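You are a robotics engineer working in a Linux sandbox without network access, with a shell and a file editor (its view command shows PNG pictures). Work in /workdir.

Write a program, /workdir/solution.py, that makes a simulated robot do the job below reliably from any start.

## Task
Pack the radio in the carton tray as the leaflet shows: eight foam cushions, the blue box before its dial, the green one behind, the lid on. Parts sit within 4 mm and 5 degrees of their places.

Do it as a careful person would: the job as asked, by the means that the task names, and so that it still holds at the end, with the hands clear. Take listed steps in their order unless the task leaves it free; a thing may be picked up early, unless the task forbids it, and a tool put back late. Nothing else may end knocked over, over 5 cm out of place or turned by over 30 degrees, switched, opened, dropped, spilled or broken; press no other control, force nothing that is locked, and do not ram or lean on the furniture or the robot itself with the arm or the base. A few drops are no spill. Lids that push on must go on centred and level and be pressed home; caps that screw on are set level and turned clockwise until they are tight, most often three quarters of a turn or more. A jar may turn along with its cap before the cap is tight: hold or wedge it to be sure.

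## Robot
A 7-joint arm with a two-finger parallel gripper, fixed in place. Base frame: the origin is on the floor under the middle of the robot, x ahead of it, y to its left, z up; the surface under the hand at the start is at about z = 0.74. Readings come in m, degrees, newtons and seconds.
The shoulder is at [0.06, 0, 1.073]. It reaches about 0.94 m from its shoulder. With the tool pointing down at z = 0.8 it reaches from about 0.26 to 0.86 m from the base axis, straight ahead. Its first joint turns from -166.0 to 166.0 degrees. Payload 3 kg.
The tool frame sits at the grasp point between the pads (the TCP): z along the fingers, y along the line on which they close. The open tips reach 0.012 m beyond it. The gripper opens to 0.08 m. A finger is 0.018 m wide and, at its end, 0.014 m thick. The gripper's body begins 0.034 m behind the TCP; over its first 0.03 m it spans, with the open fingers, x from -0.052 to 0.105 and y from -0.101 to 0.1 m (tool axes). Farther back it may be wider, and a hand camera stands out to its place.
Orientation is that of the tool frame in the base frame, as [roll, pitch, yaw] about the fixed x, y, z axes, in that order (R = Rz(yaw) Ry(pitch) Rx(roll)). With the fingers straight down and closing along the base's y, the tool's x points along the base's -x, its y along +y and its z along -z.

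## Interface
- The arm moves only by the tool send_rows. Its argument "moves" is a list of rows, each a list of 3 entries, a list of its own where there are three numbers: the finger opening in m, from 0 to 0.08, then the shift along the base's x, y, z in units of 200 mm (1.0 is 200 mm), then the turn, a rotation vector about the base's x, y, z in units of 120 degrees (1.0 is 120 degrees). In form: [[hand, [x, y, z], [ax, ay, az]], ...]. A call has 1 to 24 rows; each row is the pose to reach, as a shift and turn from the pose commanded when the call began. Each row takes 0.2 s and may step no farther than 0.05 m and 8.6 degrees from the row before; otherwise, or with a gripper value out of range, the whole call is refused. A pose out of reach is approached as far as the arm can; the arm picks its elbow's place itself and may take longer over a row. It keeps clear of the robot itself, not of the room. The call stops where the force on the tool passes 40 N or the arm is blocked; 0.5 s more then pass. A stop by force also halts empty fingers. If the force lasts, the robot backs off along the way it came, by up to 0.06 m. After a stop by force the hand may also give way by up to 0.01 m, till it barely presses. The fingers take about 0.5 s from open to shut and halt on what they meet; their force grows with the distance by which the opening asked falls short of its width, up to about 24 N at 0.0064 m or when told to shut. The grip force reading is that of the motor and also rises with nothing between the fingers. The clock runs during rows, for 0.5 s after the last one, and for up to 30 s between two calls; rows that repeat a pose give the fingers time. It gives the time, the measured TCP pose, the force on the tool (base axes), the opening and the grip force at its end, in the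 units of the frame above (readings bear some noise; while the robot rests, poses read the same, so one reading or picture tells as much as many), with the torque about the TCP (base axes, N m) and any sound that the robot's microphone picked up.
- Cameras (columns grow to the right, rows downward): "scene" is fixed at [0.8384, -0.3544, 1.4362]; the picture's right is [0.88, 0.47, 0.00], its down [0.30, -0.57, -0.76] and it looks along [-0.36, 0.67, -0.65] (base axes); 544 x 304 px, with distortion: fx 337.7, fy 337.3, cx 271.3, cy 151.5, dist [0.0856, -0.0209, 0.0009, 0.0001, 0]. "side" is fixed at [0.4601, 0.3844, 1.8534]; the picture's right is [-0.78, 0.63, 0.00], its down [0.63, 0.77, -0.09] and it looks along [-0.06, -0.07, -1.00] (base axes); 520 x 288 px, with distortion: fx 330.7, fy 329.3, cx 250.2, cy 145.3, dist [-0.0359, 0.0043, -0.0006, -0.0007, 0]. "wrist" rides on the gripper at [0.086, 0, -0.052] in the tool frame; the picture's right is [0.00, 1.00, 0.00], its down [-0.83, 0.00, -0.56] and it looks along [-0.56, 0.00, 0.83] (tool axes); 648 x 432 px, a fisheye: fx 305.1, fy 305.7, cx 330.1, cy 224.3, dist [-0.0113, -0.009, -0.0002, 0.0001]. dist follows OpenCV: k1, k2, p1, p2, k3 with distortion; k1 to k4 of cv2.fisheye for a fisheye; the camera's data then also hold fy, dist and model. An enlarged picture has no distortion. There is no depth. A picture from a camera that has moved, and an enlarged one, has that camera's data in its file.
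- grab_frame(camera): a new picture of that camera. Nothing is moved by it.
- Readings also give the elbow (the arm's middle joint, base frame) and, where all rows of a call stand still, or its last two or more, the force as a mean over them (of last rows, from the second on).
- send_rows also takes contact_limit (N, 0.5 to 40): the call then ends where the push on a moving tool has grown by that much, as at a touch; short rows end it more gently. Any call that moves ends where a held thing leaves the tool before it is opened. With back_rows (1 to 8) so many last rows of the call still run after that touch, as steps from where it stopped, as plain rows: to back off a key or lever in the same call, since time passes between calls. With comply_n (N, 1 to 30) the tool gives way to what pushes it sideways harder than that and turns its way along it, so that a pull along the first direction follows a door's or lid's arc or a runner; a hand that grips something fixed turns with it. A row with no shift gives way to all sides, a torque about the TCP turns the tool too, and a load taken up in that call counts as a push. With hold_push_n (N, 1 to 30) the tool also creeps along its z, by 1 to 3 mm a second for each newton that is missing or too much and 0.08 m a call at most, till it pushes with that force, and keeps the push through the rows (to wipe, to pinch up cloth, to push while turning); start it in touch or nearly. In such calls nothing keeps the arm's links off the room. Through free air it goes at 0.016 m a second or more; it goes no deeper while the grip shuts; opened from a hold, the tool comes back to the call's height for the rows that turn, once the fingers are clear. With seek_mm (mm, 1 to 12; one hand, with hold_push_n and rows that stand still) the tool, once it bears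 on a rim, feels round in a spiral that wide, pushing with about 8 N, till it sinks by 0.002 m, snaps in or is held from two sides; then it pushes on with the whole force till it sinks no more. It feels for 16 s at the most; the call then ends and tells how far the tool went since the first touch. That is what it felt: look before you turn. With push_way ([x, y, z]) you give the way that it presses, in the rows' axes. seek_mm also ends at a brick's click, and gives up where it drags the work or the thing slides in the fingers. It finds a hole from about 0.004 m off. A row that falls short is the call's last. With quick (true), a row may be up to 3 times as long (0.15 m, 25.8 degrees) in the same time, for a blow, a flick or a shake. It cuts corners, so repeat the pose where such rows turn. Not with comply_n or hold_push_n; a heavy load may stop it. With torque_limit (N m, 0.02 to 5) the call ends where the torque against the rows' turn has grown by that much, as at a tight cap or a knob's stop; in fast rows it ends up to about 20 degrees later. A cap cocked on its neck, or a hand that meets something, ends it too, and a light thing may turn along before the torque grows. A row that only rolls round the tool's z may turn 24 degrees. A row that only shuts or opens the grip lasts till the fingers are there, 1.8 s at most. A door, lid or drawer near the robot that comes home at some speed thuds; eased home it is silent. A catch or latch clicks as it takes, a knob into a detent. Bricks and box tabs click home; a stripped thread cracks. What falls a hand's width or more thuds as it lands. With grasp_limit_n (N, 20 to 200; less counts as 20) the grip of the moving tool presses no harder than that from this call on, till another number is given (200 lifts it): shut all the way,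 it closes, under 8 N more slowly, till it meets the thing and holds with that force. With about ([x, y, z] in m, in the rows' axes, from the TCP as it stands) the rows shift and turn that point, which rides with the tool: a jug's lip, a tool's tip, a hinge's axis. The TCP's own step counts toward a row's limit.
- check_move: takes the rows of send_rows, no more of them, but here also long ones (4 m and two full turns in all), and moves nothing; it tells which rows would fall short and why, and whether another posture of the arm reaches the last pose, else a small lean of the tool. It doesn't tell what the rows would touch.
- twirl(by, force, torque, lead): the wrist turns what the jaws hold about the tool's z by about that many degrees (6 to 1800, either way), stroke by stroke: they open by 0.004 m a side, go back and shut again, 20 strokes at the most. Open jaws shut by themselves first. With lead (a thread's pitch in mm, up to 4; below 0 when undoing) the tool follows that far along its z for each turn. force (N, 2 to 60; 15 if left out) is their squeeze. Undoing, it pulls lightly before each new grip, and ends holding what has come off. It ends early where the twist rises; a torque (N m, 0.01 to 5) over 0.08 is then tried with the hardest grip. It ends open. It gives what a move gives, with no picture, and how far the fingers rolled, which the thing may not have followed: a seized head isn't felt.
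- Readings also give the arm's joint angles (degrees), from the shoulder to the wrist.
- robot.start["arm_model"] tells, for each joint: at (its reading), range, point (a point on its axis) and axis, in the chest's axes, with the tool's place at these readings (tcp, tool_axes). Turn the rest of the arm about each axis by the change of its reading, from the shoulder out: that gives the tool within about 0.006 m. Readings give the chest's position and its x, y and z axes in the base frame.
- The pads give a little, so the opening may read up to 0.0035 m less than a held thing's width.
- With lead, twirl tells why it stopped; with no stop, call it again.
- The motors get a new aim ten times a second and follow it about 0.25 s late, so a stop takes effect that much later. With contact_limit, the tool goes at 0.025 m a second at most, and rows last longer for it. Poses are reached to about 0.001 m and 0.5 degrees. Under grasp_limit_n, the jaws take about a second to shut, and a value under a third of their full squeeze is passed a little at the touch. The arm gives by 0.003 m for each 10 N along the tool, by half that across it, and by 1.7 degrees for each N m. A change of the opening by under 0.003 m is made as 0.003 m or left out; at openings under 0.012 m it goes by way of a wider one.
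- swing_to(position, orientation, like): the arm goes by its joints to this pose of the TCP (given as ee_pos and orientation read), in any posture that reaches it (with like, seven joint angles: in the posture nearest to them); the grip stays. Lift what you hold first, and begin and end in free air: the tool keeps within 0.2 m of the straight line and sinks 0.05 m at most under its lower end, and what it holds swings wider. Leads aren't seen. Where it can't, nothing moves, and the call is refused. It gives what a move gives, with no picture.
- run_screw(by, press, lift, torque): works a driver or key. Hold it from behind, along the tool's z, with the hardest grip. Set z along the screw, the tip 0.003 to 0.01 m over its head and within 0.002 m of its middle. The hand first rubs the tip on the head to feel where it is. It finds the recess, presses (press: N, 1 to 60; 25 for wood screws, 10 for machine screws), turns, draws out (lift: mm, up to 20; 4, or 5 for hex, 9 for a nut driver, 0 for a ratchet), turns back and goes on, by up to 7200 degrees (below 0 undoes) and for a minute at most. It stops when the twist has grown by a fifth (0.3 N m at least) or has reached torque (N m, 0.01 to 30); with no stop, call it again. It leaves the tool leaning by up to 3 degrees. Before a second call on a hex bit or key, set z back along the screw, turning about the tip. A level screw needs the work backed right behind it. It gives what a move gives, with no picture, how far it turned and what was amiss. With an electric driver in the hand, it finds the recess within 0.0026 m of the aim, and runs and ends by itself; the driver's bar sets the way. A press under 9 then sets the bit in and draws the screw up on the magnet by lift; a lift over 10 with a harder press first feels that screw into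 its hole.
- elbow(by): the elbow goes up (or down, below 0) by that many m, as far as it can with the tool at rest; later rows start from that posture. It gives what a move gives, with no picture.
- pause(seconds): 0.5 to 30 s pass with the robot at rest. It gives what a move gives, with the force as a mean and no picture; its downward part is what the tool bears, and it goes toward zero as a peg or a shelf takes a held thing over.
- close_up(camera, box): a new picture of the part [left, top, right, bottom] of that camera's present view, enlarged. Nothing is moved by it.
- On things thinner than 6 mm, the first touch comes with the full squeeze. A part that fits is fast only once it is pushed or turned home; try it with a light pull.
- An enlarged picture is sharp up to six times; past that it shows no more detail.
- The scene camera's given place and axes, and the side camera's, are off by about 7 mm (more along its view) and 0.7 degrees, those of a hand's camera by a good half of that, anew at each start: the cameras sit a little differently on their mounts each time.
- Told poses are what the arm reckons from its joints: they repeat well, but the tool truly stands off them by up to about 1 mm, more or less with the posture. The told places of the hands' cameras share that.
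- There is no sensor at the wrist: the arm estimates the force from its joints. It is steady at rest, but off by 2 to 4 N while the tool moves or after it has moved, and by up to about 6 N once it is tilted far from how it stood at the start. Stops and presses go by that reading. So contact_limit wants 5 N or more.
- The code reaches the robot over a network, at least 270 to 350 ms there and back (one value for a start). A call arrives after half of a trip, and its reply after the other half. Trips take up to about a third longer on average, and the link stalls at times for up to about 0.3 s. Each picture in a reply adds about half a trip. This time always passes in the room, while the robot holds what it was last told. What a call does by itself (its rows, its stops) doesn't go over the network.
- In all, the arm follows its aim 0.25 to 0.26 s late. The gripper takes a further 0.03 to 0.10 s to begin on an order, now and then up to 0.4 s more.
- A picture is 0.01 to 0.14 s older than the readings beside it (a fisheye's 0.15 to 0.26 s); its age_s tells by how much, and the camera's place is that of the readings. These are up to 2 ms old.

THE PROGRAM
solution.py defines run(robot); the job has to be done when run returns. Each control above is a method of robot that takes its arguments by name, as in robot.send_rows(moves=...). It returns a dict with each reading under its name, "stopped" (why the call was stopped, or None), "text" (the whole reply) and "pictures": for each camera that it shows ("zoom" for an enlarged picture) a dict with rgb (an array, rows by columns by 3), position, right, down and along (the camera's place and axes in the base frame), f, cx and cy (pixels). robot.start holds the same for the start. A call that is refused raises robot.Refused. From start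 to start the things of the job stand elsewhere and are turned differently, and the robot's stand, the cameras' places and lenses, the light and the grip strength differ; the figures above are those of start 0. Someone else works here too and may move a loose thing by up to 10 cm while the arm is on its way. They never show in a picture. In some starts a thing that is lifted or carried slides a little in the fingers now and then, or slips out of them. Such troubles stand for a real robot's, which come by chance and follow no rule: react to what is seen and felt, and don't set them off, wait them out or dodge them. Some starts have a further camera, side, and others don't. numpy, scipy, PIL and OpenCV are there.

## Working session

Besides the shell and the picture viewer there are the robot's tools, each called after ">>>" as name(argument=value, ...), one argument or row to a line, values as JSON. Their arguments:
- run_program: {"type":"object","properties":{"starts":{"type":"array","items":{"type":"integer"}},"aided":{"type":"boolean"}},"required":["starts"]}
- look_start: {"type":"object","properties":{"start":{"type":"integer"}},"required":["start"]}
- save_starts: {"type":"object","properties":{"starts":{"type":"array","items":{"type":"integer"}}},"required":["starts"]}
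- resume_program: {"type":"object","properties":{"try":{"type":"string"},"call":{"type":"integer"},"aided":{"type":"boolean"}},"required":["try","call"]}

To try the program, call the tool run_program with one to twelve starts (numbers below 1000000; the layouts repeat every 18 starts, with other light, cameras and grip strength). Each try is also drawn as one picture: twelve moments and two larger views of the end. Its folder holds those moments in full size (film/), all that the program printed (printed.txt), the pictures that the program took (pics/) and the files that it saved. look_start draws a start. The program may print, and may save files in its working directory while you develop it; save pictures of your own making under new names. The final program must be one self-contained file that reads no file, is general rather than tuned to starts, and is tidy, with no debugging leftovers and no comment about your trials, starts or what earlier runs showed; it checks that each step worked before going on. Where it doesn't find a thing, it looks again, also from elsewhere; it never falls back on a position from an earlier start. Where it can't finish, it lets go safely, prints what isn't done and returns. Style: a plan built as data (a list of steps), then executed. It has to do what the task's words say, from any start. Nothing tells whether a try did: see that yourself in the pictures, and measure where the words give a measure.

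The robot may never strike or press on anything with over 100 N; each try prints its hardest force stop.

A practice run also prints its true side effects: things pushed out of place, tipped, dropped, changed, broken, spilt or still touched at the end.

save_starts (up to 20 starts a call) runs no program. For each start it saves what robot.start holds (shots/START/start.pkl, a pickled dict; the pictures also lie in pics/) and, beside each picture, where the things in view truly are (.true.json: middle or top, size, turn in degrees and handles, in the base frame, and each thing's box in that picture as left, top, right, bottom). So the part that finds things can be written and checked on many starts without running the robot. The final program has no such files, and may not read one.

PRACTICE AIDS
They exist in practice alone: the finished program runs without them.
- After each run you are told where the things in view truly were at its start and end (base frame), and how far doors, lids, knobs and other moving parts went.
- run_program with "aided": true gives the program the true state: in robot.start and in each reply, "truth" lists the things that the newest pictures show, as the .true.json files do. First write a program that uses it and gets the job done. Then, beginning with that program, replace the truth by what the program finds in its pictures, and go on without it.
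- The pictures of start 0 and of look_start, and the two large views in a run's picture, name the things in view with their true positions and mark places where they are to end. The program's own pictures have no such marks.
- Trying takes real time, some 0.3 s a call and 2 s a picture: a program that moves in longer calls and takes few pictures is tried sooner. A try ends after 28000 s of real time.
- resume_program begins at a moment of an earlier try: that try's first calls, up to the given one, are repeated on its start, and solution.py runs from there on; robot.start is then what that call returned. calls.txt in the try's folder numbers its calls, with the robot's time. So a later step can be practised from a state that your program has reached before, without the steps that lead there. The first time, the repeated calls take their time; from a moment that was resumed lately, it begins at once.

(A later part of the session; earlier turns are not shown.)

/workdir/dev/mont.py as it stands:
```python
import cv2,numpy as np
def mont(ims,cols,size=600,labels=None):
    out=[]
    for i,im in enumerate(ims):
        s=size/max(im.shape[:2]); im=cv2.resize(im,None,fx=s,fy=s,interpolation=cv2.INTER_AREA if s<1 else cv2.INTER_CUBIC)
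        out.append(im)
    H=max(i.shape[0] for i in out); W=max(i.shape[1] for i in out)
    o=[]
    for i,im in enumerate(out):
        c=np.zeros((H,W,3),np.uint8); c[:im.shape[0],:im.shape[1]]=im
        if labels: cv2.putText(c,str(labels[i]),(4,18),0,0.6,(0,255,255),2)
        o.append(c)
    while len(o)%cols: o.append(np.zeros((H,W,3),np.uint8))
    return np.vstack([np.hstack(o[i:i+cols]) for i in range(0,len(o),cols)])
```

```bash
cd /workdir; cat src/30_vision.py
```

```text
# ---------------------------------------------------------------- seeing

Sight = namedtuple("Sight", "points pixels normals blur")
Fit = namedtuple("Fit", "parts score count change", defaults=[None])
BLURS = (4.0, 2.0, 1.0)
FEWEST_POINTS = 12


def freedom(shift, turn, stretch=1e-5):
    """How far a pose may be off: millimetres along and degrees about each axis, and a share of its width."""
    return np.r_[np.multiply(shift, MM), np.multiply(turn, DEG), stretch]


def sample(image, pixels):
    places = pixels.reshape(-1, pixels.shape[-2], 2).astype(np.float32)
    values = cv2.remap(image, places, None, cv2.INTER_LINEAR, borderMode=cv2.BORDER_REPLICATE)
    return values.reshape(pixels.shape[:-1] + image.shape[2:])


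def doubled(normals):
    """Directions at twice their angle, so that opposite ones are alike."""
    return np.stack([normals[..., 0] ** 2 - normals[..., 1] ** 2, 2 * normals[..., 0] * normals[..., 1]], axis=-1)


def hue_of(rgb):
    logs = np.log(rgb + 12)
    return logs[..., [0, 2]] - logs[..., [1]]


def likeness(rgb, shape):
    """1 where the colour is the shape's, falling to 0 for other colours."""
    hue = hue_of(rgb)
    return np.clip(1 - norm(hue - np.clip(hue, *shape.colour), axis=-1) / 0.06, 0, 1).astype(np.float32)


def grain_of(rgb):
    """The doubled normal of the edge at each pixel: of length 1 at a clear edge, short in a plain area."""
    layers = np.dstack([np.log(rgb.mean(axis=2) + 30), 1.5 * hue_of(cv2.GaussianBlur(rgb, None, 0.8))])
    slopes = np.stack([cv2.Sobel(layers, -1, 1, 0), cv2.Sobel(layers, -1, 0, 1)], axis=-1) / 8
    return doubled(slopes).sum(axis=2) / ((slopes ** 2).sum(axis=(2, 3))[..., None] + 0.015 ** 2)


def told_pose(picture):
    axes = np.column_stack([picture["right"], picture["down"], picture["along"]])
    return pose(picture["position"], Rotation.from_matrix(axes).as_rotvec())


class View:
    """A picture of the wrist camera, which is told to sit at mount on the tool and is off that by skew."""

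    def __init__(self, picture, opening, mount, skew):
        self.rgb = cv2.GaussianBlur(picture["rgb"].astype(np.float32), None, 0.6)
        self.focus = np.array([picture["f"], picture["fy"]])
        self.centre = np.array([picture["cx"], picture["cy"]])
        self.bend = np.r_[picture["dist"][3::-1], 1]
        self.told = told_pose(picture)
        self.camera = self.told @ skew
        self.tool = self.told @ inv(mount)
        self.hand = hand_blocks(opening)[:-1]
        grain = grain_of(self.rgb)
        self.grain = {blur: cv2.GaussianBlur(grain, None, blur) for blur in BLURS}

    def project(self, points, camera=None):
        local = apply(inv(self.camera if camera is None else camera), points)
        angle = np.arctan2(norm(local[..., :2], axis=-1), local[..., 2]).clip(max=1.3)
        return self.centre + self.focus * unit(local[..., :2]) * (angle * np.polyval(self.bend, angle ** 2))[..., None]

    def shows(self, points, parts=()):
        """Which points are in the picture, hidden neither by the hand nor by one of the parts."""
        pixels = self.project(points)
        shown = ((pixels > 4) & (pixels < np.subtract(self.rgb.shape[1::-1], 5))).all(axis=1)
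        shown &= norm((pixels - self.centre) / self.focus, axis=1) < 56 * DEG
        for frame, blocks in [(self.tool, self.hand)] + [(part.pose, part.shape.blocks) for part in parts]:
            back = inv(frame)
            shown[shown] = ~blocked(apply(back, points[shown]), apply(back, self.camera[:3, 3]), blocks)
        return shown

    def edges(self, part, everything):
        """The part's edge points that are in view; a rounded edge is seen where the line of sight grazes it."""
        points, along, first, second, convex = part.shape.edges
        rays = apply(inv(part.pose), self.camera[:3, 3]) - points
        facing = np.column_stack([(unit(rays) * first).sum(axis=1), (unit(rays) * second).sum(axis=1)])
        outline = convex & (facing.prod(axis=1) < 0)
        outward = unit(np.where(outline[:, None], abs(facing[:, 1:]) * first + abs(facing[:, :1]) * second,
                                first + second))
        seen = outline | (facing.min(axis=1) > 0.05)
        seen &= self.shows(apply(part.pose, points + 0.2 * MM * (first + second)), everything)
        points = apply(part.pose, points + part.shape.rounding[:, None] * (outward - first - second))[seen]
        pixels = self.project(points)
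        ways = unit(self.project(points + MM * along[seen] @ part.pose[:3, :3].T) - pixels)
        blur = 0.5 * part.shape.rounding * ~outline * self.focus[0] / norm(rays, axis=1)
        return Sight(points, pixels, ways[:, ::-1] * (1, -1), blur[seen])

    def sight(self, parts, others):
        return Sight(*map(np.concatenate, zip(*[self.edges(part, [*parts, *others]) for part in parts])))

    def agreement(self, sight, blur=BLURS[-1], shifts=0):
        """For each point, how well the picture has an edge there that runs the right way."""
        return (sample(self.grain[blur], sight.pixels + shifts) * doubled(sight.normals)).sum(axis=-1)

    def snap(self, sight, reach):
        """Moves the sight's pixels across their edges onto the picture's; drops those that meet none."""
        steps = np.arange(-reach - 1, reach + 1.1, 0.5)
        across = sight.pixels[:, None] + steps[:, None] * sight.normals[:, None]
        ways = sight.normals[:, None, ::-1] * (1, -1)
        lines = np.mean([sample(self.rgb, across + side * ways) for side in (-3, -1.5, 0, 1.5, 3)], axis=0)
        slope = norm(lines[:, 2:] - lines[:, :-2], axis=-1) / (norm(lines.mean(axis=1), axis=-1)[:, None] + 50)
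        before, here, after = slope[:, :-2], slope[:, 1:-1], slope[:, 2:]
        peaks = ((here >= before) & (here > after)) * here * np.exp(-2 * (steps[2:-2] / reach) ** 2)
        best = np.arange(len(peaks)), peaks.argmax(axis=1)
        offsets = steps[2:-2][best[1]] + 0.25 * ((after - before) / (abs(2 * here - before - after) + 1e-9))[best]
        met = peaks[best] > 0.01
        blur = np.hypot(sight.blur, 0.03 / (here[best] + 1e-9))
        return Sight(sight.points[met], (sight.pixels + offsets[:, None] * sight.normals)[met],
                     sight.normals[met], blur[met])

    def misfit(self, sight, move, camera=None):
        gaps = self.project(apply(move, sight.points), camera) - sight.pixels
        return (gaps * sight.normals).sum(axis=1) / np.hypot(0.8, sight.blur)


def best_change(errors, spread, first):
    """The change, expected to be of about the size of spread, that makes all errors but the stray ones small."""
    def costs(scaled):
        gaps = errors(scaled * spread)
        return np.r_[np.sign(gaps) * np.sqrt(np.log1p(gaps ** 2)), scaled]

    return least_squares(costs, first / spread, xtol=1e-4, ftol=1e-4, max_nfev=25).x * spread


def search(view, sight, spread, frame):
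    """Tries many changes of pose, ever closer to those that agree best with the picture."""
    slopes = 10 * np.array([view.project(apply(motion(frame, change), sight.points)) - sight.pixels
                            for change in np.diag(spread / 10)])
    pixels_moved = np.sqrt(((slopes * sight.normals).sum(axis=2) ** 2).mean(axis=1)) + 1e-6
    random = np.random.default_rng(0)
    tries = np.vstack([0 * spread, random.normal(size=(1500, len(spread)))])
    for blur in np.repeat(BLURS, 2):
        scores = view.agreement(sight, blur, np.tensordot(tries, slopes, 1)).mean(axis=1)
        best = tries[np.argsort(0.003 * (tries ** 2).sum(axis=1) - scores)[:30]]
        jitter = random.normal(size=(600, len(spread))) * np.minimum(0.6 * blur / pixels_moved, 0.4)
        tries = np.vstack([best, np.repeat(best, 20, axis=0) + jitter])
    return best[0] * spread


def judge(view, parts, others):
    """Scores parts where they are taken to be, from 0 to 1, by their edges and their upper faces' colour."""
    sight = view.sight(parts, others)
    if len(sight.points) < FEWEST_POINTS:
        return Fit(parts, 0.0, 0)
    colours = []
    for part in parts:
        skin = apply(part.pose, part.shape.skin)
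        colours.extend(likeness(sample(view.rgb, view.project(skin)), part.shape)[view.shows(skin, [*parts, *others])])
    colour = min(np.mean(colours) / 0.6, 1) if len(colours) > 3 else 1
    return Fit(parts, view.agreement(sight).mean() * colour, len(sight.points))


def evidence(found):
    """Grows with each edge point that the picture bears out and falls with each that it doesn't."""
    return (found.score - 0.35) * found.count


def fit(view, parts, others, spread, frame=None):
    """Moves the parts, as one body and by about spread along the frame's axes, to where the picture has them."""
    frame = parts[0].pose if frame is None else frame
    change = 0 * spread
    for reach in (None, 4, 3, 2):
        move = motion(frame, change)
        sight = view.sight(moved(parts, move), others)
        if len(sight.points) < FEWEST_POINTS:
            break
        if reach is None:
            change = search(view, sight, spread, frame)
        else:
            sight = view.snap(sight, reach)
            change = best_change(lambda new: view.misfit(sight, motion(frame, new) @ inv(move)), spread, change)
    return judge(view, moved(parts, motion(frame, change)), others)._replace(change=change)


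def guises(part):
    """What else a part with this outline could be: a cushion may open up or down, towards any corner."""
    if part.shape not in CAPS:
        return [part]
    return [Part(shape, part.pose @ upright(0, 0, 0, quarter * 90 * DEG)) for shape in CAPS for quarter in range(4)]


def recognise(view, part, others, spread):
    """Fits a loose part, then takes the guise that the picture bears out best."""
    found = fit(view, [part], others, spread)
    likeliest = sorted(guises(found.parts[0]), key=lambda guise: -evidence(judge(view, [guise], others)))
    return max([fit(view, [guise], others, spread / 3) for guise in likeliest[:2]], key=evidence)


def spot(view, shape, count):
    """Likely poses of such a part on the table, found by its top face in a picture redrawn as from above."""
    step = max(shape.size[0] / 45, 2 * MM)
    level = TABLE_Z + 5 * MM + shape.size[2]
    eye, along = view.camera[:3, 3], view.camera[:3, 2]
    extent = np.arange(-1.1, 1.1, step / (eye[2] - level)) * (eye[2] - level)
    x, y = np.meshgrid(*[extent + eye[axis] + along[axis] * (eye[2] - level) for axis in (0, 1)])
    places = np.dstack([x, y, np.full_like(x, level)])
    blurred = cv2.GaussianBlur(view.rgb, None, 0.3 * step * view.focus[0] / (eye[2] - level))
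    above = sample(blurred, view.project(places))
    shown = view.shows(places.reshape(-1, 3)).reshape(x.shape).astype(np.float32)
    grain = cv2.GaussianBlur(grain_of(above), None, 1.0) * shown[..., None]
    layers = [grain[..., 0], grain[..., 1], likeness(above, shape) * shown]

    outline = abs(shape.edges.points[:, 2] - shape.size[2]) < 0.5 * MM
    radius = int(norm(shape.size[:2]) / 2 / step) + 1
    cells = np.dstack([*np.meshgrid(*[np.arange(-radius, radius + 1) * step] * 2), np.zeros((2 * radius + 1,) * 2)])
    yaws = np.arange(0, shape.period, 6 * DEG)
    scores = []
    for yaw in yaws:
        turn = upright(0, 0, 0, yaw)
        columns, rows = (apply(turn, shape.edges.points[outline])[:, :2] / step + radius).round().astype(int).T
        rim = np.zeros(cells.shape[:2] + (2,))
        np.add.at(rim, (rows, columns), -doubled(apply(turn, shape.edges.along[outline])) / outline.sum())
        face = (abs(apply(inv(turn), cells)[..., :2]) < shape.size[:2] / 2 - step).all(axis=-1)
        first, second, colour = (cv2.filter2D(layer, -1, kernel, borderType=cv2.BORDER_CONSTANT)
                                 for layer, kernel in zip(layers, (rim[..., 0], rim[..., 1], face / face.sum())))
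        scores.append((first + second) * colour)
    best, best_yaw = np.max(scores, axis=0), yaws[np.argmax(scores, axis=0)]
    poses = []
    while len(poses) < count and best.max() > 0.12:
        peak = np.unravel_index(best.argmax(), best.shape)
        poses.append(upright(x[peak], y[peak], level - shape.size[2], best_yaw[peak]))
        best[np.hypot(x - x[peak], y - y[peak]) < 0.4 * shape.size[1]] = 0
    return poses


def calibrate(views, tray):
    """The camera's skew on its mount that makes views of the tray from several sides agree."""
    sights = []
    for view in views:
        found = fit(view, [tray], [], freedom((5, 5, 4), (0.5, 0.5, 1.5)))
        if found.score > 0.6:
            sights.append((view, view.snap(view.sight(found.parts, []), 2), inv(found.parts[0].pose)))
    if len(sights) < 4:
        return None
    level = upright(*tray.pose[:2, 3], TABLE_Z, yaw_of(tray.pose))

    def errors(change):
        skew, tray_pose = pose(change[:3], change[3:6]), level @ upright(*change[6:8], 0, change[8])
        return np.concatenate([view.misfit(sight, tray_pose @ back, view.told @ skew) for view, sight, back in sights])

    change = best_change(errors, np.r_[freedom((4, 4, 6), (0.5, 0.5, 0.5))[:6], 0.01, 0.01, 3 * DEG], np.zeros(9))
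    return pose(change[:3], change[3:6]) if np.median(abs(errors(change))) < 0.8 else None
```

```bash
cd /workdir; cat src/40_arm.py src/50_scene.py
```

```text
# ---------------------------------------------------------------- the arm

SHOULDER = np.array([0.06, 0.0, 1.073])
FINGERS_DOWN = np.diag([-1.0, 1.0, -1.0, 1.0])
WIDE_OPEN = 0.08


def tool_at(position, heading, pitch=0.0):
    """Fingers down, the camera looking along the heading; a pitch above zero lifts the camera's side."""
    return upright(*position, heading) @ FINGERS_DOWN @ pose(turn=(0, pitch, 0))


def bearing(position):
    return np.arctan2(position[1] - SHOULDER[1], position[0] - SHOULDER[0])


def wrist_turn(tool):
    """How far the last joint stands from the middle of its range."""
    return wrap(yaw_of(tool @ FINGERS_DOWN) - bearing(tool[:3, 3]) - 45 * DEG)


def reachable(tool):
    """Whether the arm gets there with a bent elbow and room left in the last joint."""
    flange = tool[:3, 3] - 0.207 * tool[:3, 2] - SHOULDER
    along = flange @ tool[:3, 2]
    stretch = np.hypot(along, norm(flange - along * tool[:3, 2]) - 0.088)
    return 0.24 < stretch < 0.705 and abs(wrist_turn(tool)) < 135 * DEG


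def waypoints(start, goal, step):
    """Poses on the straight line to the goal, turning the way round that the last joint allows."""
    ends = []
    for tool in (start, goal):
        heading = wrist_turn(tool) + bearing(tool[:3, 3]) + 45 * DEG
        lean = turn_of(tool @ inv(tool_at((0, 0, 0), heading)))
        ends.append(np.r_[tool[:3, 3], heading, lean])
    change = ends[1] - ends[0]
    count = int(max(norm(change[:3]) / step, (abs(change[3]) + norm(change[4:])) / (8 * DEG))) + 1
    return [pose(at[:3], at[4:]) @ tool_at((0, 0, 0), at[3]) for at in np.linspace(*ends, count + 1)[1:]]


class Arm:
    """Moves the tool to poses in the base frame.

    Rows count from the commanded pose, so that pose (aim) is kept here and checked against the readings.
    """

    def __init__(self, robot):
        self.robot = robot
        self.read(robot.start)
        self.aim = self.tool.copy()
        self.agreed = 1
        self.opening = WIDE_OPEN

    def read(self, reply):
        turn = Rotation.from_euler("xyz", reply["orientation"], degrees=True).as_rotvec()
        self.tool = pose(reply["ee_pos"], turn)
        self.width = reply["gripper_width"]
        self.force = np.array(reply["contact_force"])
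        self.stopped = reply["stopped"]

    def send(self, poses, openings=None, **options):
        openings = [self.opening] * len(poses) if openings is None else openings
        rows = [[float(opening), ((to[:3, 3] - self.aim[:3, 3]) / 0.2).tolist(),
                 (turn_of(to @ inv(self.aim)) / (120 * DEG)).tolist()] for to, opening in zip(poses, openings)]
        self.opening = openings[-1]
        self.read(self.robot.send_rows(moves=rows, **options))
        self.aim = poses[-1].copy()
        if self.stopped or norm(self.tool[:3, 3] - self.aim[:3, 3]) > 6 * MM:
            self.aim, self.agreed = self.tool.copy(), 0
            return False
        return True

    def move(self, *goals, step=0.04, touch=None, free=True):
        """Goes through the goals, and ends early at a push of touch newtons. Tells whether it arrived."""
        poses = [self.aim]
        for goal in goals:
            poses += waypoints(poses[-1], goal, step) + [goal]
        options = {"contact_limit": touch} if touch else {}
        for first in range(1, len(poses), 20):
            if not self.send(poses[first:first + 20], **options):
                return False
        if free:
            self.agreed += 1
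            share = max(1 / self.agreed, 0.1)
            shift = share * (self.tool[:3, 3] - self.aim[:3, 3])
            self.aim[:3, :3] = pose(turn=share * turn_of(self.tool @ inv(self.aim)))[:3, :3] @ self.aim[:3, :3]
            self.aim[:3, 3] += shift
        return True

    def set_fingers(self, opening):
        self.send([self.aim], [opening])


# ---------------------------------------------------------------- the scene

ROUGHLY = freedom((6, 6, 3), (0.2, 0.2, 4))
NEARBY = freedom((8, 8, 4), (1.5, 1.5, 5))
LEVEL = freedom((3, 3, 0.4), (0.15, 0.15, 1.5))
CLOSELY = freedom((1.2, 1.2, 0.4), (0.15, 0.15, 0.8))
IN_FINGERS = freedom((3, 1.2, 3), (1, 2.5, 1))
# Heights in millimetres over the table at which parts stand: on the table, on a board, in a rack or in the pack.
RESTS = {TRAY: [0], LOW_CAP: [0, 3.7, 9], HIGH_CAP: [0, 3.7, 9, 73.7], RADIO: [0, 9, 21.7],
         BLUE_BOX: [3.7, 11], GREEN_BOX: [3.7, 11], LID: [0, 9, 106.4]}
GOOD_SCORE = 0.55
LOOKOUTS = ((0.62, (90, 60, 30, 0, -30)), (0.7, (-60, -35, -10, 15, 45, 75, 105)), (0.55, (130, 95, 55, 15, -25, -65, -100)))


def hand_points(opening):
    """Points on the outside of the hand's lower parts, in the tool's frame."""
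    blocks = hand_blocks(opening)
    points = [edges_of(blocks[:4], 3 * MM).points]
    for low, high in blocks[4:]:
        points.append(np.mgrid[low[0]:high[0]:9j, low[1]:high[1]:17j, low[2]:high[2]:3j].reshape(3, -1).T)
    return np.concatenate(points)


def overlap(first, second):
    """Whether two parts on the table would stand in one another."""
    return any(touches(apply(one.pose, one.shape.skin) - (0, 0, 1e-3) - (0, 0, 0.1), [other], -MM, 0)
               for one, other in ((first, second), (second, first)))


class Scene:
    """Knows where the parts are (loose, held or in the pack, which begins with the tray) and moves among them."""

    def __init__(self, robot, shapes):
        self.robot = robot
        self.arm = Arm(robot)
        self.mount = inv(self.arm.tool) @ told_pose(robot.start["pictures"]["wrist"])
        self.skew = np.eye(4)
        self.shapes = shapes
        self.loose, self.pack, self.racks = [], [], []
        self.held = self.grip = self.grip_width = None
        self.surveys = 0

    def standing(self, *but):
        return [part for part in self.loose + self.pack if part not in but]

    def is_clear(self, tools, opening, aside, above):
        """Whether the hand, with what it holds, keeps these margins from the parts and the table at all poses."""
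        points = hand_points(opening)
        if self.held:
            points = np.vstack([points, apply(inv(self.grip), self.held.shape.edges.points)])
        points = np.concatenate([apply(tool, points) for tool in tools])
        return points[:, 2].min() > TABLE_Z + 10 * MM + above and not touches(points, self.standing() + self.racks, aside, above)

    def travel(self, goal):
        """Goes up, across and down to the goal, no higher than the parts on the way call for."""
        start = self.arm.aim
        for height in np.arange(min(start[2, 3], goal[2, 3]), 1.2, 0.01):
            ends = [raised(end, max(height - end[2, 3], 0)) for end in (start, goal)]
            if self.is_clear(waypoints(*ends, 0.02), self.arm.opening, 15 * MM, 12 * MM):
                break
        return self.arm.move(*ends, goal, free=not self.held)

    def look(self):
        view = View(self.robot.grab_frame(camera="wrist")["pictures"]["wrist"], self.arm.width, self.mount, self.skew)
        if self.held:
            self.held.pose = view.tool @ inv(self.grip)
        return view

    def look_at(self, target, distance, headings, pitches=(0, -10, -20, -30)):
        """A view of the target from the first of the headings and pitches that the arm can take."""
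        in_view = apply(self.mount, distance * np.array([0, -np.sin(8 * DEG), np.cos(8 * DEG)]))
        for pitch, heading in itertools.product(pitches, headings):
            tool = tool_at(target - apply(tool_at((0, 0, 0), heading, pitch * DEG), in_view), heading, pitch * DEG)
            if reachable(tool) and self.is_clear([tool], self.arm.opening, 15 * MM, 20 * MM) and self.travel(tool):
                return self.look()
        return None

    def missing(self):
        """The shapes of the parts that aren't known to be anywhere; cushions may stand in for each other."""
        left = list(self.shapes)
        for part in self.standing():
            left.remove(next(shape for shape in (part.shape, *CAPS) if shape in left))
        return left

    def discover(self, views):
        """Adds the missing parts that the views show, the most evident ones first."""
        missing = self.missing()
        wanted = {shape: None for shape in missing + list(CAPS) * any(shape in CAPS for shape in missing)}
        fits = []
        for view, shape in itertools.product(views, wanted):
            for place in spot(view, shape, 8 if shape in CAPS else 3):
                if not any(overlap(Part(shape, place), part) for part in self.standing()):
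                    fits.append(recognise(view, Part(shape, place), self.standing(), ROUGHLY))
        for found in sorted(fits, key=evidence, reverse=True):
            part, = found.parts
            lacking = any(guise.shape in self.missing() for guise in guises(part))
            if found.score > 0.5 and lacking and not any(overlap(part, other) for other in self.standing()):
                self.loose.append(part)

    def survey(self):
        """Looks over the table for the missing parts, each time from other places."""
        radius, azimuths = LOOKOUTS[self.surveys % len(LOOKOUTS)]
        self.surveys += 1
        tools = [tool_at(apply(upright(*SHOULDER, azimuth * DEG), (radius, 0, 0.04)), azimuth * DEG, 12 * DEG)
                 for azimuth in azimuths]
        if norm(tools[-1] - self.arm.aim) < norm(tools[0] - self.arm.aim):
            tools.reverse()
        self.discover([self.look() for tool in tools if self.arm.move(raised(self.arm.aim, 1.113 - self.arm.aim[2, 3]), tool)])

    def inspect(self, part):
        """Looks closely at a loose part, across a corner, and notes what and where it is, or that it is gone."""
        corners = yaw_of(part.pose) + np.arange(45, 360, 90) * DEG
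        headings = sorted(corners, key=lambda heading: abs(wrap(heading - bearing(part.middle))))
        view = self.look_at(part.middle, 0.12 + norm(part.shape.size), headings, (-10, -20, -30))
        self.loose.remove(part)
        found = view and recognise(view, part, self.standing(), NEARBY)
        if found and found.score > GOOD_SCORE:
            part, = found.parts
            rest = min(TABLE_Z + np.multiply(RESTS[part.shape], MM), key=lambda height: abs(height - part.pose[2, 3]))
            level = fit(view, [Part(part.shape, levelled(part.pose, rest))], self.standing(), LEVEL)
            found = level if level.score > found.score - 0.1 else found
            self.loose += found.parts
            return found.parts[0]
        view = self.look_at(part.middle, 0.4, [bearing(part.middle)])
        self.discover([view] if view else [])
        return None

    def locate(self, shape, near=SHOULDER):
        """The loose part of that shape that is nearest to a place, freshly seen."""
        surveys = self.surveys
        for _ in range(12):
            known = sorted((part for part in self.loose if part.shape is shape), key=lambda part: norm(part.middle - near))
            if known:
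                part = self.inspect(known[0])
                if part and part.shape is shape:
                    return part
            elif self.surveys < surveys + len(LOOKOUTS):
                self.survey()
        raise Trouble(f"no {shape.name} is to be seen")

    def begin(self):
        """Finds the tray, and by it how the camera sits on the hand."""
        for _ in range(3):
            tray = self.locate(TRAY)
            stations = ((-70, 0.3, 0), (-10, 0.22, -12), (45, 0.33, 15), (105, 0.22, 0), (165, 0.3, 0), (45, 0.24, -20))
            views = [self.look_at(tray.middle, distance, [bearing(tray.middle) + turn * DEG], [pitch])
                     for turn, distance, pitch in stations]
            skew = calibrate([view for view in views if view], tray)
            if skew is not None:
                self.skew = skew
                tray = self.locate(TRAY)
                tray.pose = levelled(tray.pose, TABLE_Z)
                self.loose.remove(tray)
                self.pack = [tray]
                return
        raise Trouble("the views of the tray don't agree")

    def squashed(self, view):
        """The held part as it looks: a soft one shrinks as a whole along the line on which the fingers close."""
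        share = min((self.arm.width + 0.6 * MM) / self.grip_width, 1) if self.held.shape in CAPS + BOXES else 1
        return Part(self.held.shape, view.tool @ np.diag([1, share, 1, 1]) @ inv(self.grip))

    def see_held(self, view):
        """Updates the grip from the view and tells whether the held part was seen."""
        spread = np.r_[IN_FINGERS[:6], 0.6 * MM / self.arm.width if self.held.shape in CAPS + BOXES else 1e-5]
        found = fit(view, [self.squashed(view)], self.standing(), spread, view.tool)
        if found.score > GOOD_SCORE:
            self.grip = self.grip @ inv(pose(found.change[:3], found.change[3:6]))
            self.held.pose = view.tool @ inv(self.grip)
        return found.score > GOOD_SCORE

    def see_pack(self, view):
        """Updates the pack's place from the view and tells whether it was seen."""
        middle = raised(self.pack[0].pose, np.mean([part.middle[2] for part in self.pack]) - TABLE_Z)
        others = self.loose + ([self.squashed(view)] if self.held else [])
        found = fit(view, self.pack, others, LEVEL, middle)
        if found.score < GOOD_SCORE or found.count < 50:
            return False
        for part in self.pack:
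            part.pose = motion(middle, found.change * (1, 1, 0, 0, 0, 1, 0)) @ part.pose
        return True
```

```bash
cd /workdir; cat src/60_steps.py
```

```text
# ---------------------------------------------------------------- picking and placing

# In millimetres and degrees in the part's frame: where the fingertips go and their heading, the width that they
# meet and their opening beside it. A cushion is lowered aside of its seat and then slid home against its walls.
Hold = namedtuple("Hold", "tips heading width opening aside", defaults=[(0, 0)])
HOLDS = {
    LOW_CAP: [Hold((10, -19, 38), 0, 18, 32, (3.5, 0)), Hold((-19, 10, 38), 90, 18, 32, (0, 3.5))],
    HIGH_CAP: [Hold((2, 0, 41), 0, 56, 68, (-3.5, -8.5)), Hold((0, 2, 41), 90, 56, 68, (-8.5, -3.5))],
    RADIO: [Hold((0, 0, 93), 0, 16, 34)],
    BLUE_BOX: [Hold((0, 0, 109), 0, 15, 27), Hold((0, 0, 112), 0, 15, 27)],
    GREEN_BOX: [Hold((0, 0, 109), 0, 15, 27), Hold((0, 0, 112), 0, 15, 27)],
    LID: [Hold((0, 0, 31), 0, 16.5, 36)],
}
HOVER = 0.05

Seat = namedtuple("Seat", "shape base place stops")
Choice = namedtuple("Choice", "hold grip turn")


def grip_pose(hold, flip, pitch):
    """The tool's pose in the part's frame, with the fingertips' lowest edge where the hold has it."""
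    heading = (hold.heading + flip) * DEG
    rise = 12 * MM * np.cos(pitch) + 9 * MM * abs(np.sin(pitch))
    return tool_at(np.multiply(hold.tips, MM) + (0, 0, rise), heading, pitch)


class Packer:
    def __init__(self, robot, shapes):
        self.scene = Scene(robot, shapes)
        self.arm = self.scene.arm
        self.seated = {}

    def seat_pose(self, seat, turn=0, offset=(0, 0, 0)):
        base = next(part for part in self.scene.pack if part.shape is seat.base)
        x, y, z, yaw = seat.place
        return (base.pose @ upright(x * MM, y * MM, z * MM, yaw * DEG) @ pose(np.multiply(offset, MM))
                @ upright(0, 0, 0, turn * DEG))

    def choose(self, seat, place):
        """The most upright grip with which the hand can both take the part from its place and seat it."""
        options = []
        turns = (0,) if seat.shape in CAPS else (0, 180)
        for hold, flip, pitch, turn in itertools.product(HOLDS[seat.shape], (0, 180), range(-35, 36, 5), turns):
            grip = grip_pose(hold, flip, pitch * DEG)
            ends = [place @ grip, self.seat_pose(seat, turn) @ grip]
            cost = abs(pitch) + 10 * hold.tips[2] + sum(abs(wrist_turn(end) + 30 * DEG) for end in ends) / DEG / 40
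            options.append((cost, ends, Choice(hold, grip, turn)))
        for _, ends, choice in sorted(options, key=lambda option: option[0]):
            if all(reachable(raised(end, height)) for end in ends for height in (0, 0.14)):
                if self.scene.is_clear(ends, choice.hold.opening * MM, 1.5 * MM, 0.5 * MM):
                    return choice
        return None

    def drag_closer(self, part):
        """Presses the shut fingertips on a flat part that is too far off and draws it towards the robot."""
        scene, arm = self.scene, self.arm
        obstacles = scene.standing(part) + scene.racks
        options = []
        for slant, distance in itertools.product(np.arange(-45, 46, 15) * DEG, np.arange(0.03, 0.101, 0.01)):
            way = apply(upright(0, 0, 0, bearing(part.middle) + slant), (-1, 0, 0))
            outline = apply(part.pose, part.shape.edges.points)
            if not any(touches(outline + share * distance * way, obstacles, 6 * MM, 0) for share in (0.5, 1)):
                options.append((distance * np.cos(slant), distance, way))
        for _, distance, way in sorted(options, key=lambda option: -option[0]):
            inset = min((part.shape.size[:2] / 2 - 15 * MM) / (abs(way @ part.pose[:3, :2]) + 1e-6))
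            spot_on_top = apply(part.pose, (0, 0, part.shape.size[2])) + inset * way
            for pitch in np.arange(0, -26, -5) * DEG:
                rise = 12 * MM * np.cos(pitch) - 9 * MM * np.sin(pitch)
                touch = tool_at(spot_on_top + (0, 0, rise), bearing(spot_on_top), pitch)
                if reachable(raised(touch, 0.03)) and reachable(touch) and scene.is_clear([raised(touch, 3 * MM)], 0, MM, 0):
                    arm.opening = 0
                    scene.travel(raised(touch, 0.02))
                    if not arm.move(raised(touch, -8 * MM), touch=6):
                        pressed = raised(arm.aim, -2 * MM)
                        arm.move(pressed, pose(distance * way) @ pressed, step=0.008, free=False)
                        part.pose = pose(distance * way) @ part.pose
                    arm.opening = WIDE_OPEN / 2
                    arm.move(raised(arm.aim, 0.03))
                    return
        raise Trouble(f"the {part.shape.name} is out of reach")

    def pick(self, part, choice):
        scene, arm = self.scene, self.arm
        arm.opening = choice.hold.opening * MM
        if not scene.travel(raised(part.pose @ choice.grip, HOVER)):
            return False
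        found = fit(scene.look(), [part], scene.standing(part), CLOSELY)
        if found.score < GOOD_SCORE:
            return False
        part.pose = found.parts[0].pose
        grasp = levelled(part.pose, part.pose[2, 3]) @ choice.grip
        if arm.move(raised(grasp, 0.025)) and arm.move(grasp, touch=8):
            arm.set_fingers(0)
            if 0.35 < arm.width / MM / choice.hold.width < 1.2:
                scene.loose.remove(part)
                scene.held, scene.grip, scene.grip_width = part, inv(part.pose) @ arm.tool, choice.hold.width * MM
                if part.shape in BOXES:
                    scene.racks.append(Part(RACK, raised(part.pose, -2 * MM)))
                arm.move(raised(arm.aim, 0.035), step=0.012, free=False)
                return True
        arm.set_fingers(choice.hold.opening * MM)
        arm.move(raised(arm.aim, HOVER))
        return False

    def observe(self):
        """Looks at the held part and at the pack; tells whether the part is still in the fingers."""
        scene = self.scene
        view = scene.look()
        if self.arm.width < 4 * MM:
            scene.held = None
            return False
        scene.see_held(view)
        if scene.held.shape is not LID:
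            scene.see_pack(view)
        return True

    def lower(self, seat, choice):
        """Takes the held part down to its seat, looking at each stop; tells whether it got there."""
        scene, arm = self.scene, self.arm

        def tool_for(height):
            return self.seat_pose(seat, choice.turn, (*choice.hold.aside, height)) @ scene.grip

        scene.travel(tool_for(seat.stops[0]))
        for _ in range(3):
            for height, next_height in zip(seat.stops, seat.stops[1:]):
                if not self.observe():
                    return False
                arm.move(tool_for(height), free=False)
                if not arm.move(tool_for(next_height), touch=6, free=False):
                    break
            if arm.tool[2, 3] < tool_for(4.5)[2, 3]:
                return True
            arm.move(raised(arm.aim, tool_for(seat.stops[0])[2, 3] - arm.aim[2, 3]), step=0.02, free=False)
        return False

    def settle(self, seat, choice):
        """Slides a cushion home. One that hangs over the radio is kept against it while the foam swells."""
        scene, arm = self.scene, self.arm

        def tool_for(along, across):
            offset = (across, along, 0) if choice.hold.heading else (along, across, 0)
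            tool = self.seat_pose(seat, 0, offset) @ scene.grip
            return raised(tool, arm.aim[2, 3] - tool[2, 3])

        if seat.shape is LOW_CAP:
            arm.move(tool_for(-2, -2), step=0.002, free=False)
            return
        widths = np.linspace(arm.width / MM, 48, 7)
        arm.move(tool_for(-0.5, -10 * (1 - widths[0] / 56)), step=0.001, free=False)
        arm.send(np.repeat([tool_for(-0.5, -10 * (1 - width / 56)) for width in widths[1:]], 4, axis=0),
                 np.repeat(widths[1:] * MM, 4))
        arm.move(tool_for(2.5, -1.4), step=0.001, free=False)
        arm.send([arm.aim] * 12, np.repeat([52, 56, 62], 4) * MM)
        arm.move(tool_for(2.5, 3.8), tool_for(2.5, 0), step=0.001, free=False)

    def let_go(self, opening):
        scene, arm = self.scene, self.arm
        arm.set_fingers(opening)
        part, scene.held = scene.held, None
        part.pose = arm.tool @ inv(scene.grip)
        scene.loose.append(part)
        arm.move(raised(arm.aim, HOVER), step=0.02)
        return part

    def views_of(self, part):
        """The view from where the hand is, then views from outside the pack towards its middle."""
        yield self.scene.look()
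        inward = np.arctan2(*(self.scene.pack[0].middle - part.middle)[1::-1])
        for turns in ((25, -25, 50, -50), (-35, 35, 0, 70, -70)):
            view = self.scene.look_at(part.middle, 0.24, inward + np.multiply(turns, DEG))
            if view:
                yield view

    def is_seated(self, part, seat, turn):
        """Whether the part is seen to stand level on its seat."""
        scene = self.scene
        for view in self.views_of(part):
            if scene.see_pack(view):
                goal = self.seat_pose(seat, turn)
                found = fit(view, [Part(part.shape, levelled(part.pose, goal[2, 3]))], scene.standing(part), LEVEL)
                error = inv(goal) @ found.parts[0].pose
                if found.score > 0.65 and norm(error[:2, 3]) < 3 * MM and abs(yaw_of(error)) < 3.5 * DEG:
                    part.pose = levelled(found.parts[0].pose, goal[2, 3])
                    return True
        return False

    def find_tray(self):
        self.scene.begin()

    def find_dial(self):
        """Turns the radio's frame so that its dial, the long side that isn't red, faces along -y."""
        scene = self.scene
        radio = next(part for part in scene.pack if part.shape is RADIO)
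        panel = np.mgrid[-65:65:27j, -55.5:-55.5:1j, 45:80:8j].reshape(3, -1).T * MM
        for distance in (0.3, 0.25, 0.35):
            redness = []
            for side in (radio.pose, radio.pose @ upright(0, 0, 0, np.pi)):
                points = apply(side, panel)
                headings = yaw_of(side) + np.array([90, 70, 110, 50, 130]) * DEG
                view = scene.look_at(points.mean(axis=0), distance, headings, (-15, -5))
                if view and scene.see_pack(view):
                    redness.append(np.median(hue_of(sample(view.rgb, view.project(points)))[:, 0]))
            if len(redness) == 2 and abs(redness[0] - redness[1]) > 0.15:
                radio.pose = radio.pose @ upright(0, 0, 0, np.pi * (redness[0] > redness[1]))
                return
        raise Trouble("the radio's dial can't be told from its back")

    def review(self):
        """Looks over the pack from above, fills each seat that has lost its part, and measures where the lid goes."""
        scene = self.scene
        radio = next(part for part in scene.pack if part.shape is RADIO)
        tops = {seat: part for seat, part in self.seated.items() if seat.shape is HIGH_CAP}
        headings = yaw_of(radio.pose) + np.arange(4) * 90 * DEG
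        views = [scene.look_at(apply(radio.pose, (0, 0, 0.108)), 0.19, [heading], [12]) for heading in headings]
        frames = []
        for view in filter(None, views):
            ideal = [radio] + [Part(HIGH_CAP, self.seat_pose(seat)) for seat in tops]
            others = scene.standing(radio, *tops.values())
            found = fit(view, ideal, others, LEVEL, raised(radio.pose, 0.1))
            frames.append(found.parts[0].pose)
            for part in found.parts[1:]:
                fit(view, [part], others + [other for other in found.parts if other is not part], CLOSELY)
        radio.pose = levelled(np.mean(frames, axis=0), radio.pose[2, 3])
        for seat, part in tops.items():
            part.pose = self.seat_pose(seat)

    def put_back(self, place, opening):
        scene, arm = self.scene, self.arm
        scene.travel(raised(place @ scene.grip, HOVER))
        arm.move(raised(place @ scene.grip, -MM), touch=7, free=False)
        self.let_go(opening)

    def pack(self, seat):
        scene = self.scene
        for _ in range(8):
            part = scene.locate(seat.shape, self.seat_pose(seat)[:3, 3])
            choice = self.choose(seat, part.pose)
            if not choice:
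                if seat.shape is not LID:
                    raise Trouble(f"the {part.shape.name} can't be gripped where it is")
                self.drag_closer(part)
                continue
            origin = part.pose
            if not self.pick(part, choice):
                continue
            lowered = self.lower(seat, choice)
            if not scene.held:
                continue
            if not lowered:
                self.put_back(origin, choice.hold.opening * MM)
                continue
            if seat.shape in CAPS:
                self.settle(seat, choice)
            self.let_go(choice.hold.opening * MM)
            if self.is_seated(part, seat, choice.turn):
                scene.loose.remove(part)
                scene.pack.append(part)
                self.seated[seat] = part
                return
        raise Trouble(f"the {seat.shape.name} could not be packed")


# ---------------------------------------------------------------- the plan

Step = namedtuple("Step", "name action arguments", defaults=[()])
CORNERS = [(-1, -1, 0), (1, -1, 90), (1, 1, 180), (-1, 1, 270)]
PLAN = [
    Step("find the tray", Packer.find_tray),
    *[Step(f"low cushion {number}", Packer.pack, [Seat(LOW_CAP, TRAY, (71.3 * x, 46.3 * y, 3.7, yaw), (37, -1.5))])
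      for number, (x, y, yaw) in enumerate(CORNERS, 1)],
    Step("radio", Packer.pack, [Seat(RADIO, TRAY, (0, 0, 21.7, 0), (46, -1.5))]),
    Step("find the dial", Packer.find_dial),
    Step("blue box", Packer.pack, [Seat(BLUE_BOX, RADIO, (0, -64.5, -18, 0), (116, 36, -1.5))]),
    Step("green box", Packer.pack, [Seat(GREEN_BOX, RADIO, (0, 64.5, -18, 180), (116, 36, -1.5))]),
    *[Step(f"high cushion {number}", Packer.pack, [Seat(HIGH_CAP, RADIO, (70.1 * x, 45.1 * y, 52, yaw), (46, 1.5))])
      for number, (x, y, yaw) in enumerate(CORNERS, 1)],
    Step("check the pack", Packer.review),
    Step("lid", Packer.pack, [Seat(LID, RADIO, (0, 0, 84.7, 0), (42, -4))]),
]


def run(robot):
    packer = Packer(robot, [TRAY] + [seat.shape for step in PLAN for seat in step.arguments])
    for number, step in enumerate(PLAN):
        try:
            step.action(packer, *step.arguments)
        except Trouble as trouble:
            print(f"Stopped because {trouble}. Not done:", ", ".join(step.name for step in PLAN[number:]))
            return
```

```bash
cd /workdir; cat dev/hook.py dev/show.py dev/rel.py dev/lib.py
```

```text
# ======== development hooks
import time as _time, pickle as _pickle, traceback as _tb, sys as _sys
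np.set_printoptions(precision=1, suppress=True, linewidth=200)
_LOG = open('log.txt', 'w'); _S = {'n': 0, 'truth': [], 'calls': 0, 't': 0, 'views': []}
def _log(*a):
    print(f"[{_S['calls']} {_S['t']:.0f}s]", *a, file=_LOG, flush=True)
_KIND = {'shallow carton tray': 'tray', 'red table radio': 'radio', 'blue lead box': 'blue box', 'green aerial box': 'green box', 'carton lid with a handle': 'lid', 'foam cushion cap': 'cushion'}
def _short(sh): return {LOW_CAP: 'low', HIGH_CAP: 'high'}.get(sh, sh.name)
def _d(a, b):
    e = inv(b) @ a
    return f"{e[:3, 3] / MM}{turn_of(e) / DEG}"
def _vs(part):
    L = [x for x in _S['truth'] if _KIND.get(x['name']) and part.shape.name.startswith(_KIND[x['name']])]
    if not L: return ''
    if _S.get('scene') and _S['scene'].held and abs(np.linalg.det(part.pose) - 1) > 1e-3: return ''
    c = apply(part.pose, (0, 0, part.shape.blocks[:, 1, 2].max() / 2))
    x = min(L, key=lambda x: norm(c - x['centre']))
    return f"vs {(c - x['centre']) / MM} yaw {wrap(yaw_of(part.pose) - x['yaw'] * DEG, np.pi / 2) / DEG:.1f} tilt {lean_of(part.pose) / DEG:.1f}/{x['tilt']}"
class _Robot:
    def __init__(self, robot):
        self._r = robot; self.start = robot.start; self.Refused = robot.Refused
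    def __getattr__(self, name):
        def call(**k):
            r = getattr(self._r, name)(**k); _S['calls'] += 1; _S['t'] = r.get('t', _S['t'])
            if name == 'grab_frame':
                _S['truth'] = r.get('truth') or []; _S['pic'] = r['pictures']['wrist']
            elif r.get('stopped') or 'heard' in r['text'] or 'ound' in r['text']:
                _log(name, 'STOP', (r.get('stopped') or '').split(';')[0].replace('the force on the tool changed by as much as was asked','touch').replace('stopped in ',''), np.array(r['ee_pos']) * 1000, 'F', r['contact_force'], 'T', r['torque'], 'w', r['gripper_width'], [l for l in r['text'].split('\n') if 'ound' in l or 'heard' in l])
            return r
        return call
_view_init = View.__init__
def _vi(self, picture, opening, mount, skew):
    _view_init(self, picture, opening, mount, skew); _S['n'] += 1; self.n = _S['n']
    self.rec = dict(n=self.n, call=_S['calls'], pic={k: v for k, v in picture.items() if k != 'rgb'}, png=cv2.imencode('.png', picture['rgb'])[1], opening=opening, mount=mount, skew=skew, truth=_S['truth'], fits=[])
    _S['views'].append(self.rec)
View.__init__ = _vi
_fit = fit
def fit(view, parts, others, spread, frame=None):
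    f = _fit(view, parts, others, spread, frame); who = _sys._getframe(1).f_code.co_name
    if who not in ('recognise', '<listcomp>', 'calibrate'): _note(view, who, parts, others, spread, frame, f)
    return f
_recognise = recognise
def recognise(view, part, others, spread):
    f = _recognise(view, part, others, spread); who = _sys._getframe(1).f_code.co_name
    if who != 'discover': _note(view, who, [part], others, spread, None, f)
    return f
def _note(view, who, parts, others, spread, frame, f):
    pk = lambda P: [(p.shape.name, p.pose.copy()) for p in P]
    view.rec['fits'].append(dict(who=who, parts=pk(parts), others=pk(others), spread=spread, frame=frame, found=pk(f.parts), score=f.score))
    _log(f"  v{view.n} {who} {_short(f.parts[0].shape)}x{len(parts)} {f.score:.2f}/{f.count} moved {_d(f.parts[0].pose, parts[0].pose) if frame is None else str(f.change[:3] / MM) + str(f.change[3:6] / DEG) + f"{f.change[6] * 100:.0f}"} {_vs(f.parts[0])}")
def _wrapm(cls, name, after):
    if not hasattr(cls, name): return
    old = getattr(cls, name)
    def new(self, *a, **k):
        r = old(self, *a, **k); after(self, r, *a); return r
    setattr(cls, name, new)
_wrapm(Scene, 'discover', lambda s, r, *a: _log('discover', [(_short(p.shape), (p.pose[:2, 3] * 1000).round().astype(int).tolist()) for p in s.loose], 'missing', [_short(x) for x in s.missing()]))
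_wrapm(Scene, 'begin', lambda s, r: _log('skew', s.skew[:3, 3] / MM, turn_of(s.skew) / DEG))
_wrapm(Arm, 'set_fingers', lambda s, r, o: _log(f'fingers {o * 1000:.0f} -> {s.width * 1000:.1f} F {s.force}'))
_wrapm(Packer, 'choose', lambda s, r, seat, place: _log('CHOOSE', _short(seat.shape), seat.place, r and (r.hold.heading, f"head {wrist_turn(place @ r.grip) / DEG:.0f} pitch {np.arcsin(r.grip[2, 0]) / DEG:.0f}")))
_wrapm(Packer, 'is_seated', lambda s, r, part, seat, turn: _log('SEATED', _short(seat.shape), r, _d(part.pose, s.seat_pose(seat, turn))))
_wrapm(Packer, 'lower', lambda s, r, seat, c: _log('lower', r, _d(s.arm.tool @ inv(s.scene.grip), s.seat_pose(seat, c.turn)), s.arm.force))
_wrapm(Packer, 'drag_closer', lambda s, r, p: _log('DRAGGED', p.pose[:3, 3] * 1000, s.arm.force))
_wrapm(Scene, 'look', lambda s, r: _S.update(scene=s))
import os as _os, json as _json
_SH = {x.name: x for x in list(globals().values()) if isinstance(x, Shape)}
def _save(packer, number):
    sc = packer.scene; pk = lambda P: [(p.shape.name, p.pose.copy()) for p in P]
    _pickle.dump(dict(call=_S['calls'], mount=sc.mount, skew=sc.skew, loose=pk(sc.loose), pack=pk(sc.pack), racks=pk(sc.racks), arm={k: v for k, v in vars(sc.arm).items() if k != 'robot'}, number=number, seated=[(n, sc.pack.index(packer.seated[st.arguments[0]])) for n, st in enumerate(PLAN) if st.arguments and st.arguments[0] in packer.seated]), open(f'state{number}.pkl', 'wb'))
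    _log('STEP', number, PLAN_NAMES[number])
PLAN_NAMES = [step.name for step in PLAN]
def _wrap_step(number, step):
    def action(packer, *a):
        st = _S.get('resume')
        if st and number < st['number']: return
        if st and number == st['number']:
            sc = packer.scene; up = lambda L: [Part(_SH[n], p) for n, p in L]
            sc.mount, sc.skew, sc.loose, sc.pack, sc.racks = st['mount'], st['skew'], up(st['loose']), up(st['pack']), up(st['racks']); vars(sc.arm).update(st['arm']); packer.seated = {PLAN[n].arguments[0]: sc.pack[i] for n, i in st['seated']}
        _save(packer, number); _S['packer'] = packer
        if number == _S.get('until'): raise Trouble('dev stop')
        return _S.get('override', {}).get(number, step.action)(packer, *a)
    return step._replace(action=action)
PLAN = [_wrap_step(n, step) for n, step in enumerate(PLAN)]
_run = run
def run(robot):
    t = _time.time()
    try:
        r = _Robot(robot)
        if robot.start['t'] > 1:
            _S['resume'] = _pickle.load(open(RESUME, 'rb')); r.start = dict(robot.start, **r.grab_frame(camera='wrist'))
        _run(r)
    except Exception: _tb.print_exc(file=_LOG); print(_tb.format_exc()[-600:])
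    _log('END real', round(_time.time() - t), 'cpu', round(_time.process_time()))
    _pickle.dump(_S['views'], open('views.pkl', 'wb'))
from lib import *
# show.py run [cols] n[:fitindex|:b (before)|:r raw] ...
R=views(sys.argv[1]); ims=[]; A=sys.argv[2:]
for a in A:
    n,_,m=a.partition(':'); r=R[int(n)]; v=mkview(r); parts=[]; oth=[]
    if m!='r':
        for f in r['fits']:
            ps=P(f['parts'] if m=='b' else f['found'])
            parts=[q for q in parts if all(norm(q.middle-p.middle)>0.012 or q.shape is not p.shape for p in ps)]+ps
            oth=P(f['others'])
        oth=[q for q in oth if all(norm(q.middle-p.middle)>0.03 or q.shape is not p.shape for p in parts)]
    ims.append(draw(v,parts,1,parts+oth))
cv2.imwrite('v/a.png',mont(ims,min(3,len(ims)),648,A))
from lib import *
# rel.py run n ... : true things relative to the tray
R=views(sys.argv[1]); known={}
for a in sys.argv[2:]:
    n=int(a); tray=None
    for k in range(n,0,-1):
        t=[x for x in R[k]['truth'] if 'tray' in x['name']]
        if t: tray=t[0]; break
    T=upright(*tray['centre'][:2],0,tray['yaw']*DEG)
    print('view',n,'tray from',k,tray['centre'],tray['yaw'])
    for x in R[n]['truth']:
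        c=apply(inv(T),x['centre'])/MM
        if norm(c[:2])<150 and 'tray' not in x['name'] and 'board' not in x['name']:
            print('   ',x['name'][:14].ljust(14),c.round(1),'yaw',round(wrap((x['yaw']-tray['yaw'])*DEG,np.pi/2)/DEG,1),'tilt',x['tilt'],'size',x['size'])
import sys,pickle,time,glob,json
sys.path.insert(0,'/workdir/dev')
from mont import mont
exec(''.join(open(f).read() for f in sorted(glob.glob('/workdir/src/*.py'))))
np.set_printoptions(precision=2,suppress=True,linewidth=170)
KIND={'shallow carton tray':TRAY,'red table radio':RADIO,'blue lead box':BLUE_BOX,'green aerial box':GREEN_BOX,'carton lid with a handle':LID}
def true_parts(T):
    out=[]
    for x in T:
        if x['name']=='foam cushion cap':
            if x['tilt']<45: sh,yaw=LOW_CAP,x['yaw']
            else: sh,yaw=HIGH_CAP,x['yaw']+HIGH_OFF
        elif x['name'] in KIND: sh,yaw=KIND[x['name']],x['yaw']
        else: continue
        out.append(Part(sh,upright(x['centre'][0],x['centre'][1],x['foot_top_z'][0],yaw*DEG)))
    return out
HIGH_OFF=45
def draw(view,parts,scale=2,others=None,hand=False):
    im=cv2.resize(view.rgb.clip(0,255).astype(np.uint8)[...,::-1],None,fx=scale,fy=scale,interpolation=cv2.INTER_CUBIC)
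    for p in parts:
        s=view.sight([p],[q for q in (others or parts) if q is not p])
        if not len(s.points): continue
        a=view.agreement(s)
        for u,v in zip(s.pixels,a): cv2.circle(im,tuple(((u+0.5)*scale-0.5).round().astype(int).tolist()),1 if scale<2 else 2,(0,255,0) if v>0.4 else (0,0,255),-1)
    if hand:
        e=edges_of(view.hand,0.002)
        for u in view.project(apply(view.tool,e.points)): cv2.circle(im,tuple(((u+0.5)*scale-0.5).round().astype(int).tolist()),1,(255,255,0),-1)
    return im
def load(s):
    d=pickle.load(open(f'/workdir/runs/008_start{s}/set.pkl','rb'))
    st=d['start']; tool=pose(st['ee_pos'],Rotation.from_euler('xyz',st['orientation'],degrees=True).as_rotvec())
    return d,inv(tool)@told_pose(d['startcam'])
def diff(a,b,period=2*np.pi):
    return np.r_[(a[:3,3]-b[:3,3])/MM,wrap(yaw_of(a)-yaw_of(b),period)/DEG,lean_of(a)/DEG]
def truth(s):
    t={}
    for c in ('scene','wrist','side'):
        try: L=json.load(open(f'/workdir/shots/{s}/pics/000_{c}.true.json'))['things']
        except FileNotFoundError: continue
        for x in L: t[(x['name'],tuple(x['centre']))]=x
    return list(t.values())
SH={s.name:s for s in list(globals().values()) if isinstance(s,Shape)}
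def views(run):
    run=glob.glob(f'/workdir/runs/{run}*')[0] if not run.startswith('/') else run
    return {r['n']:r for r in pickle.load(open(run+'/views.pkl','rb'))}
def mkview(r): return View(dict(r['pic'],rgb=cv2.imdecode(r['png'],1)),r['opening'],r['mount'],r['skew'])
def P(l): return [Part(SH[n],p.copy()) for n,p in l]
```

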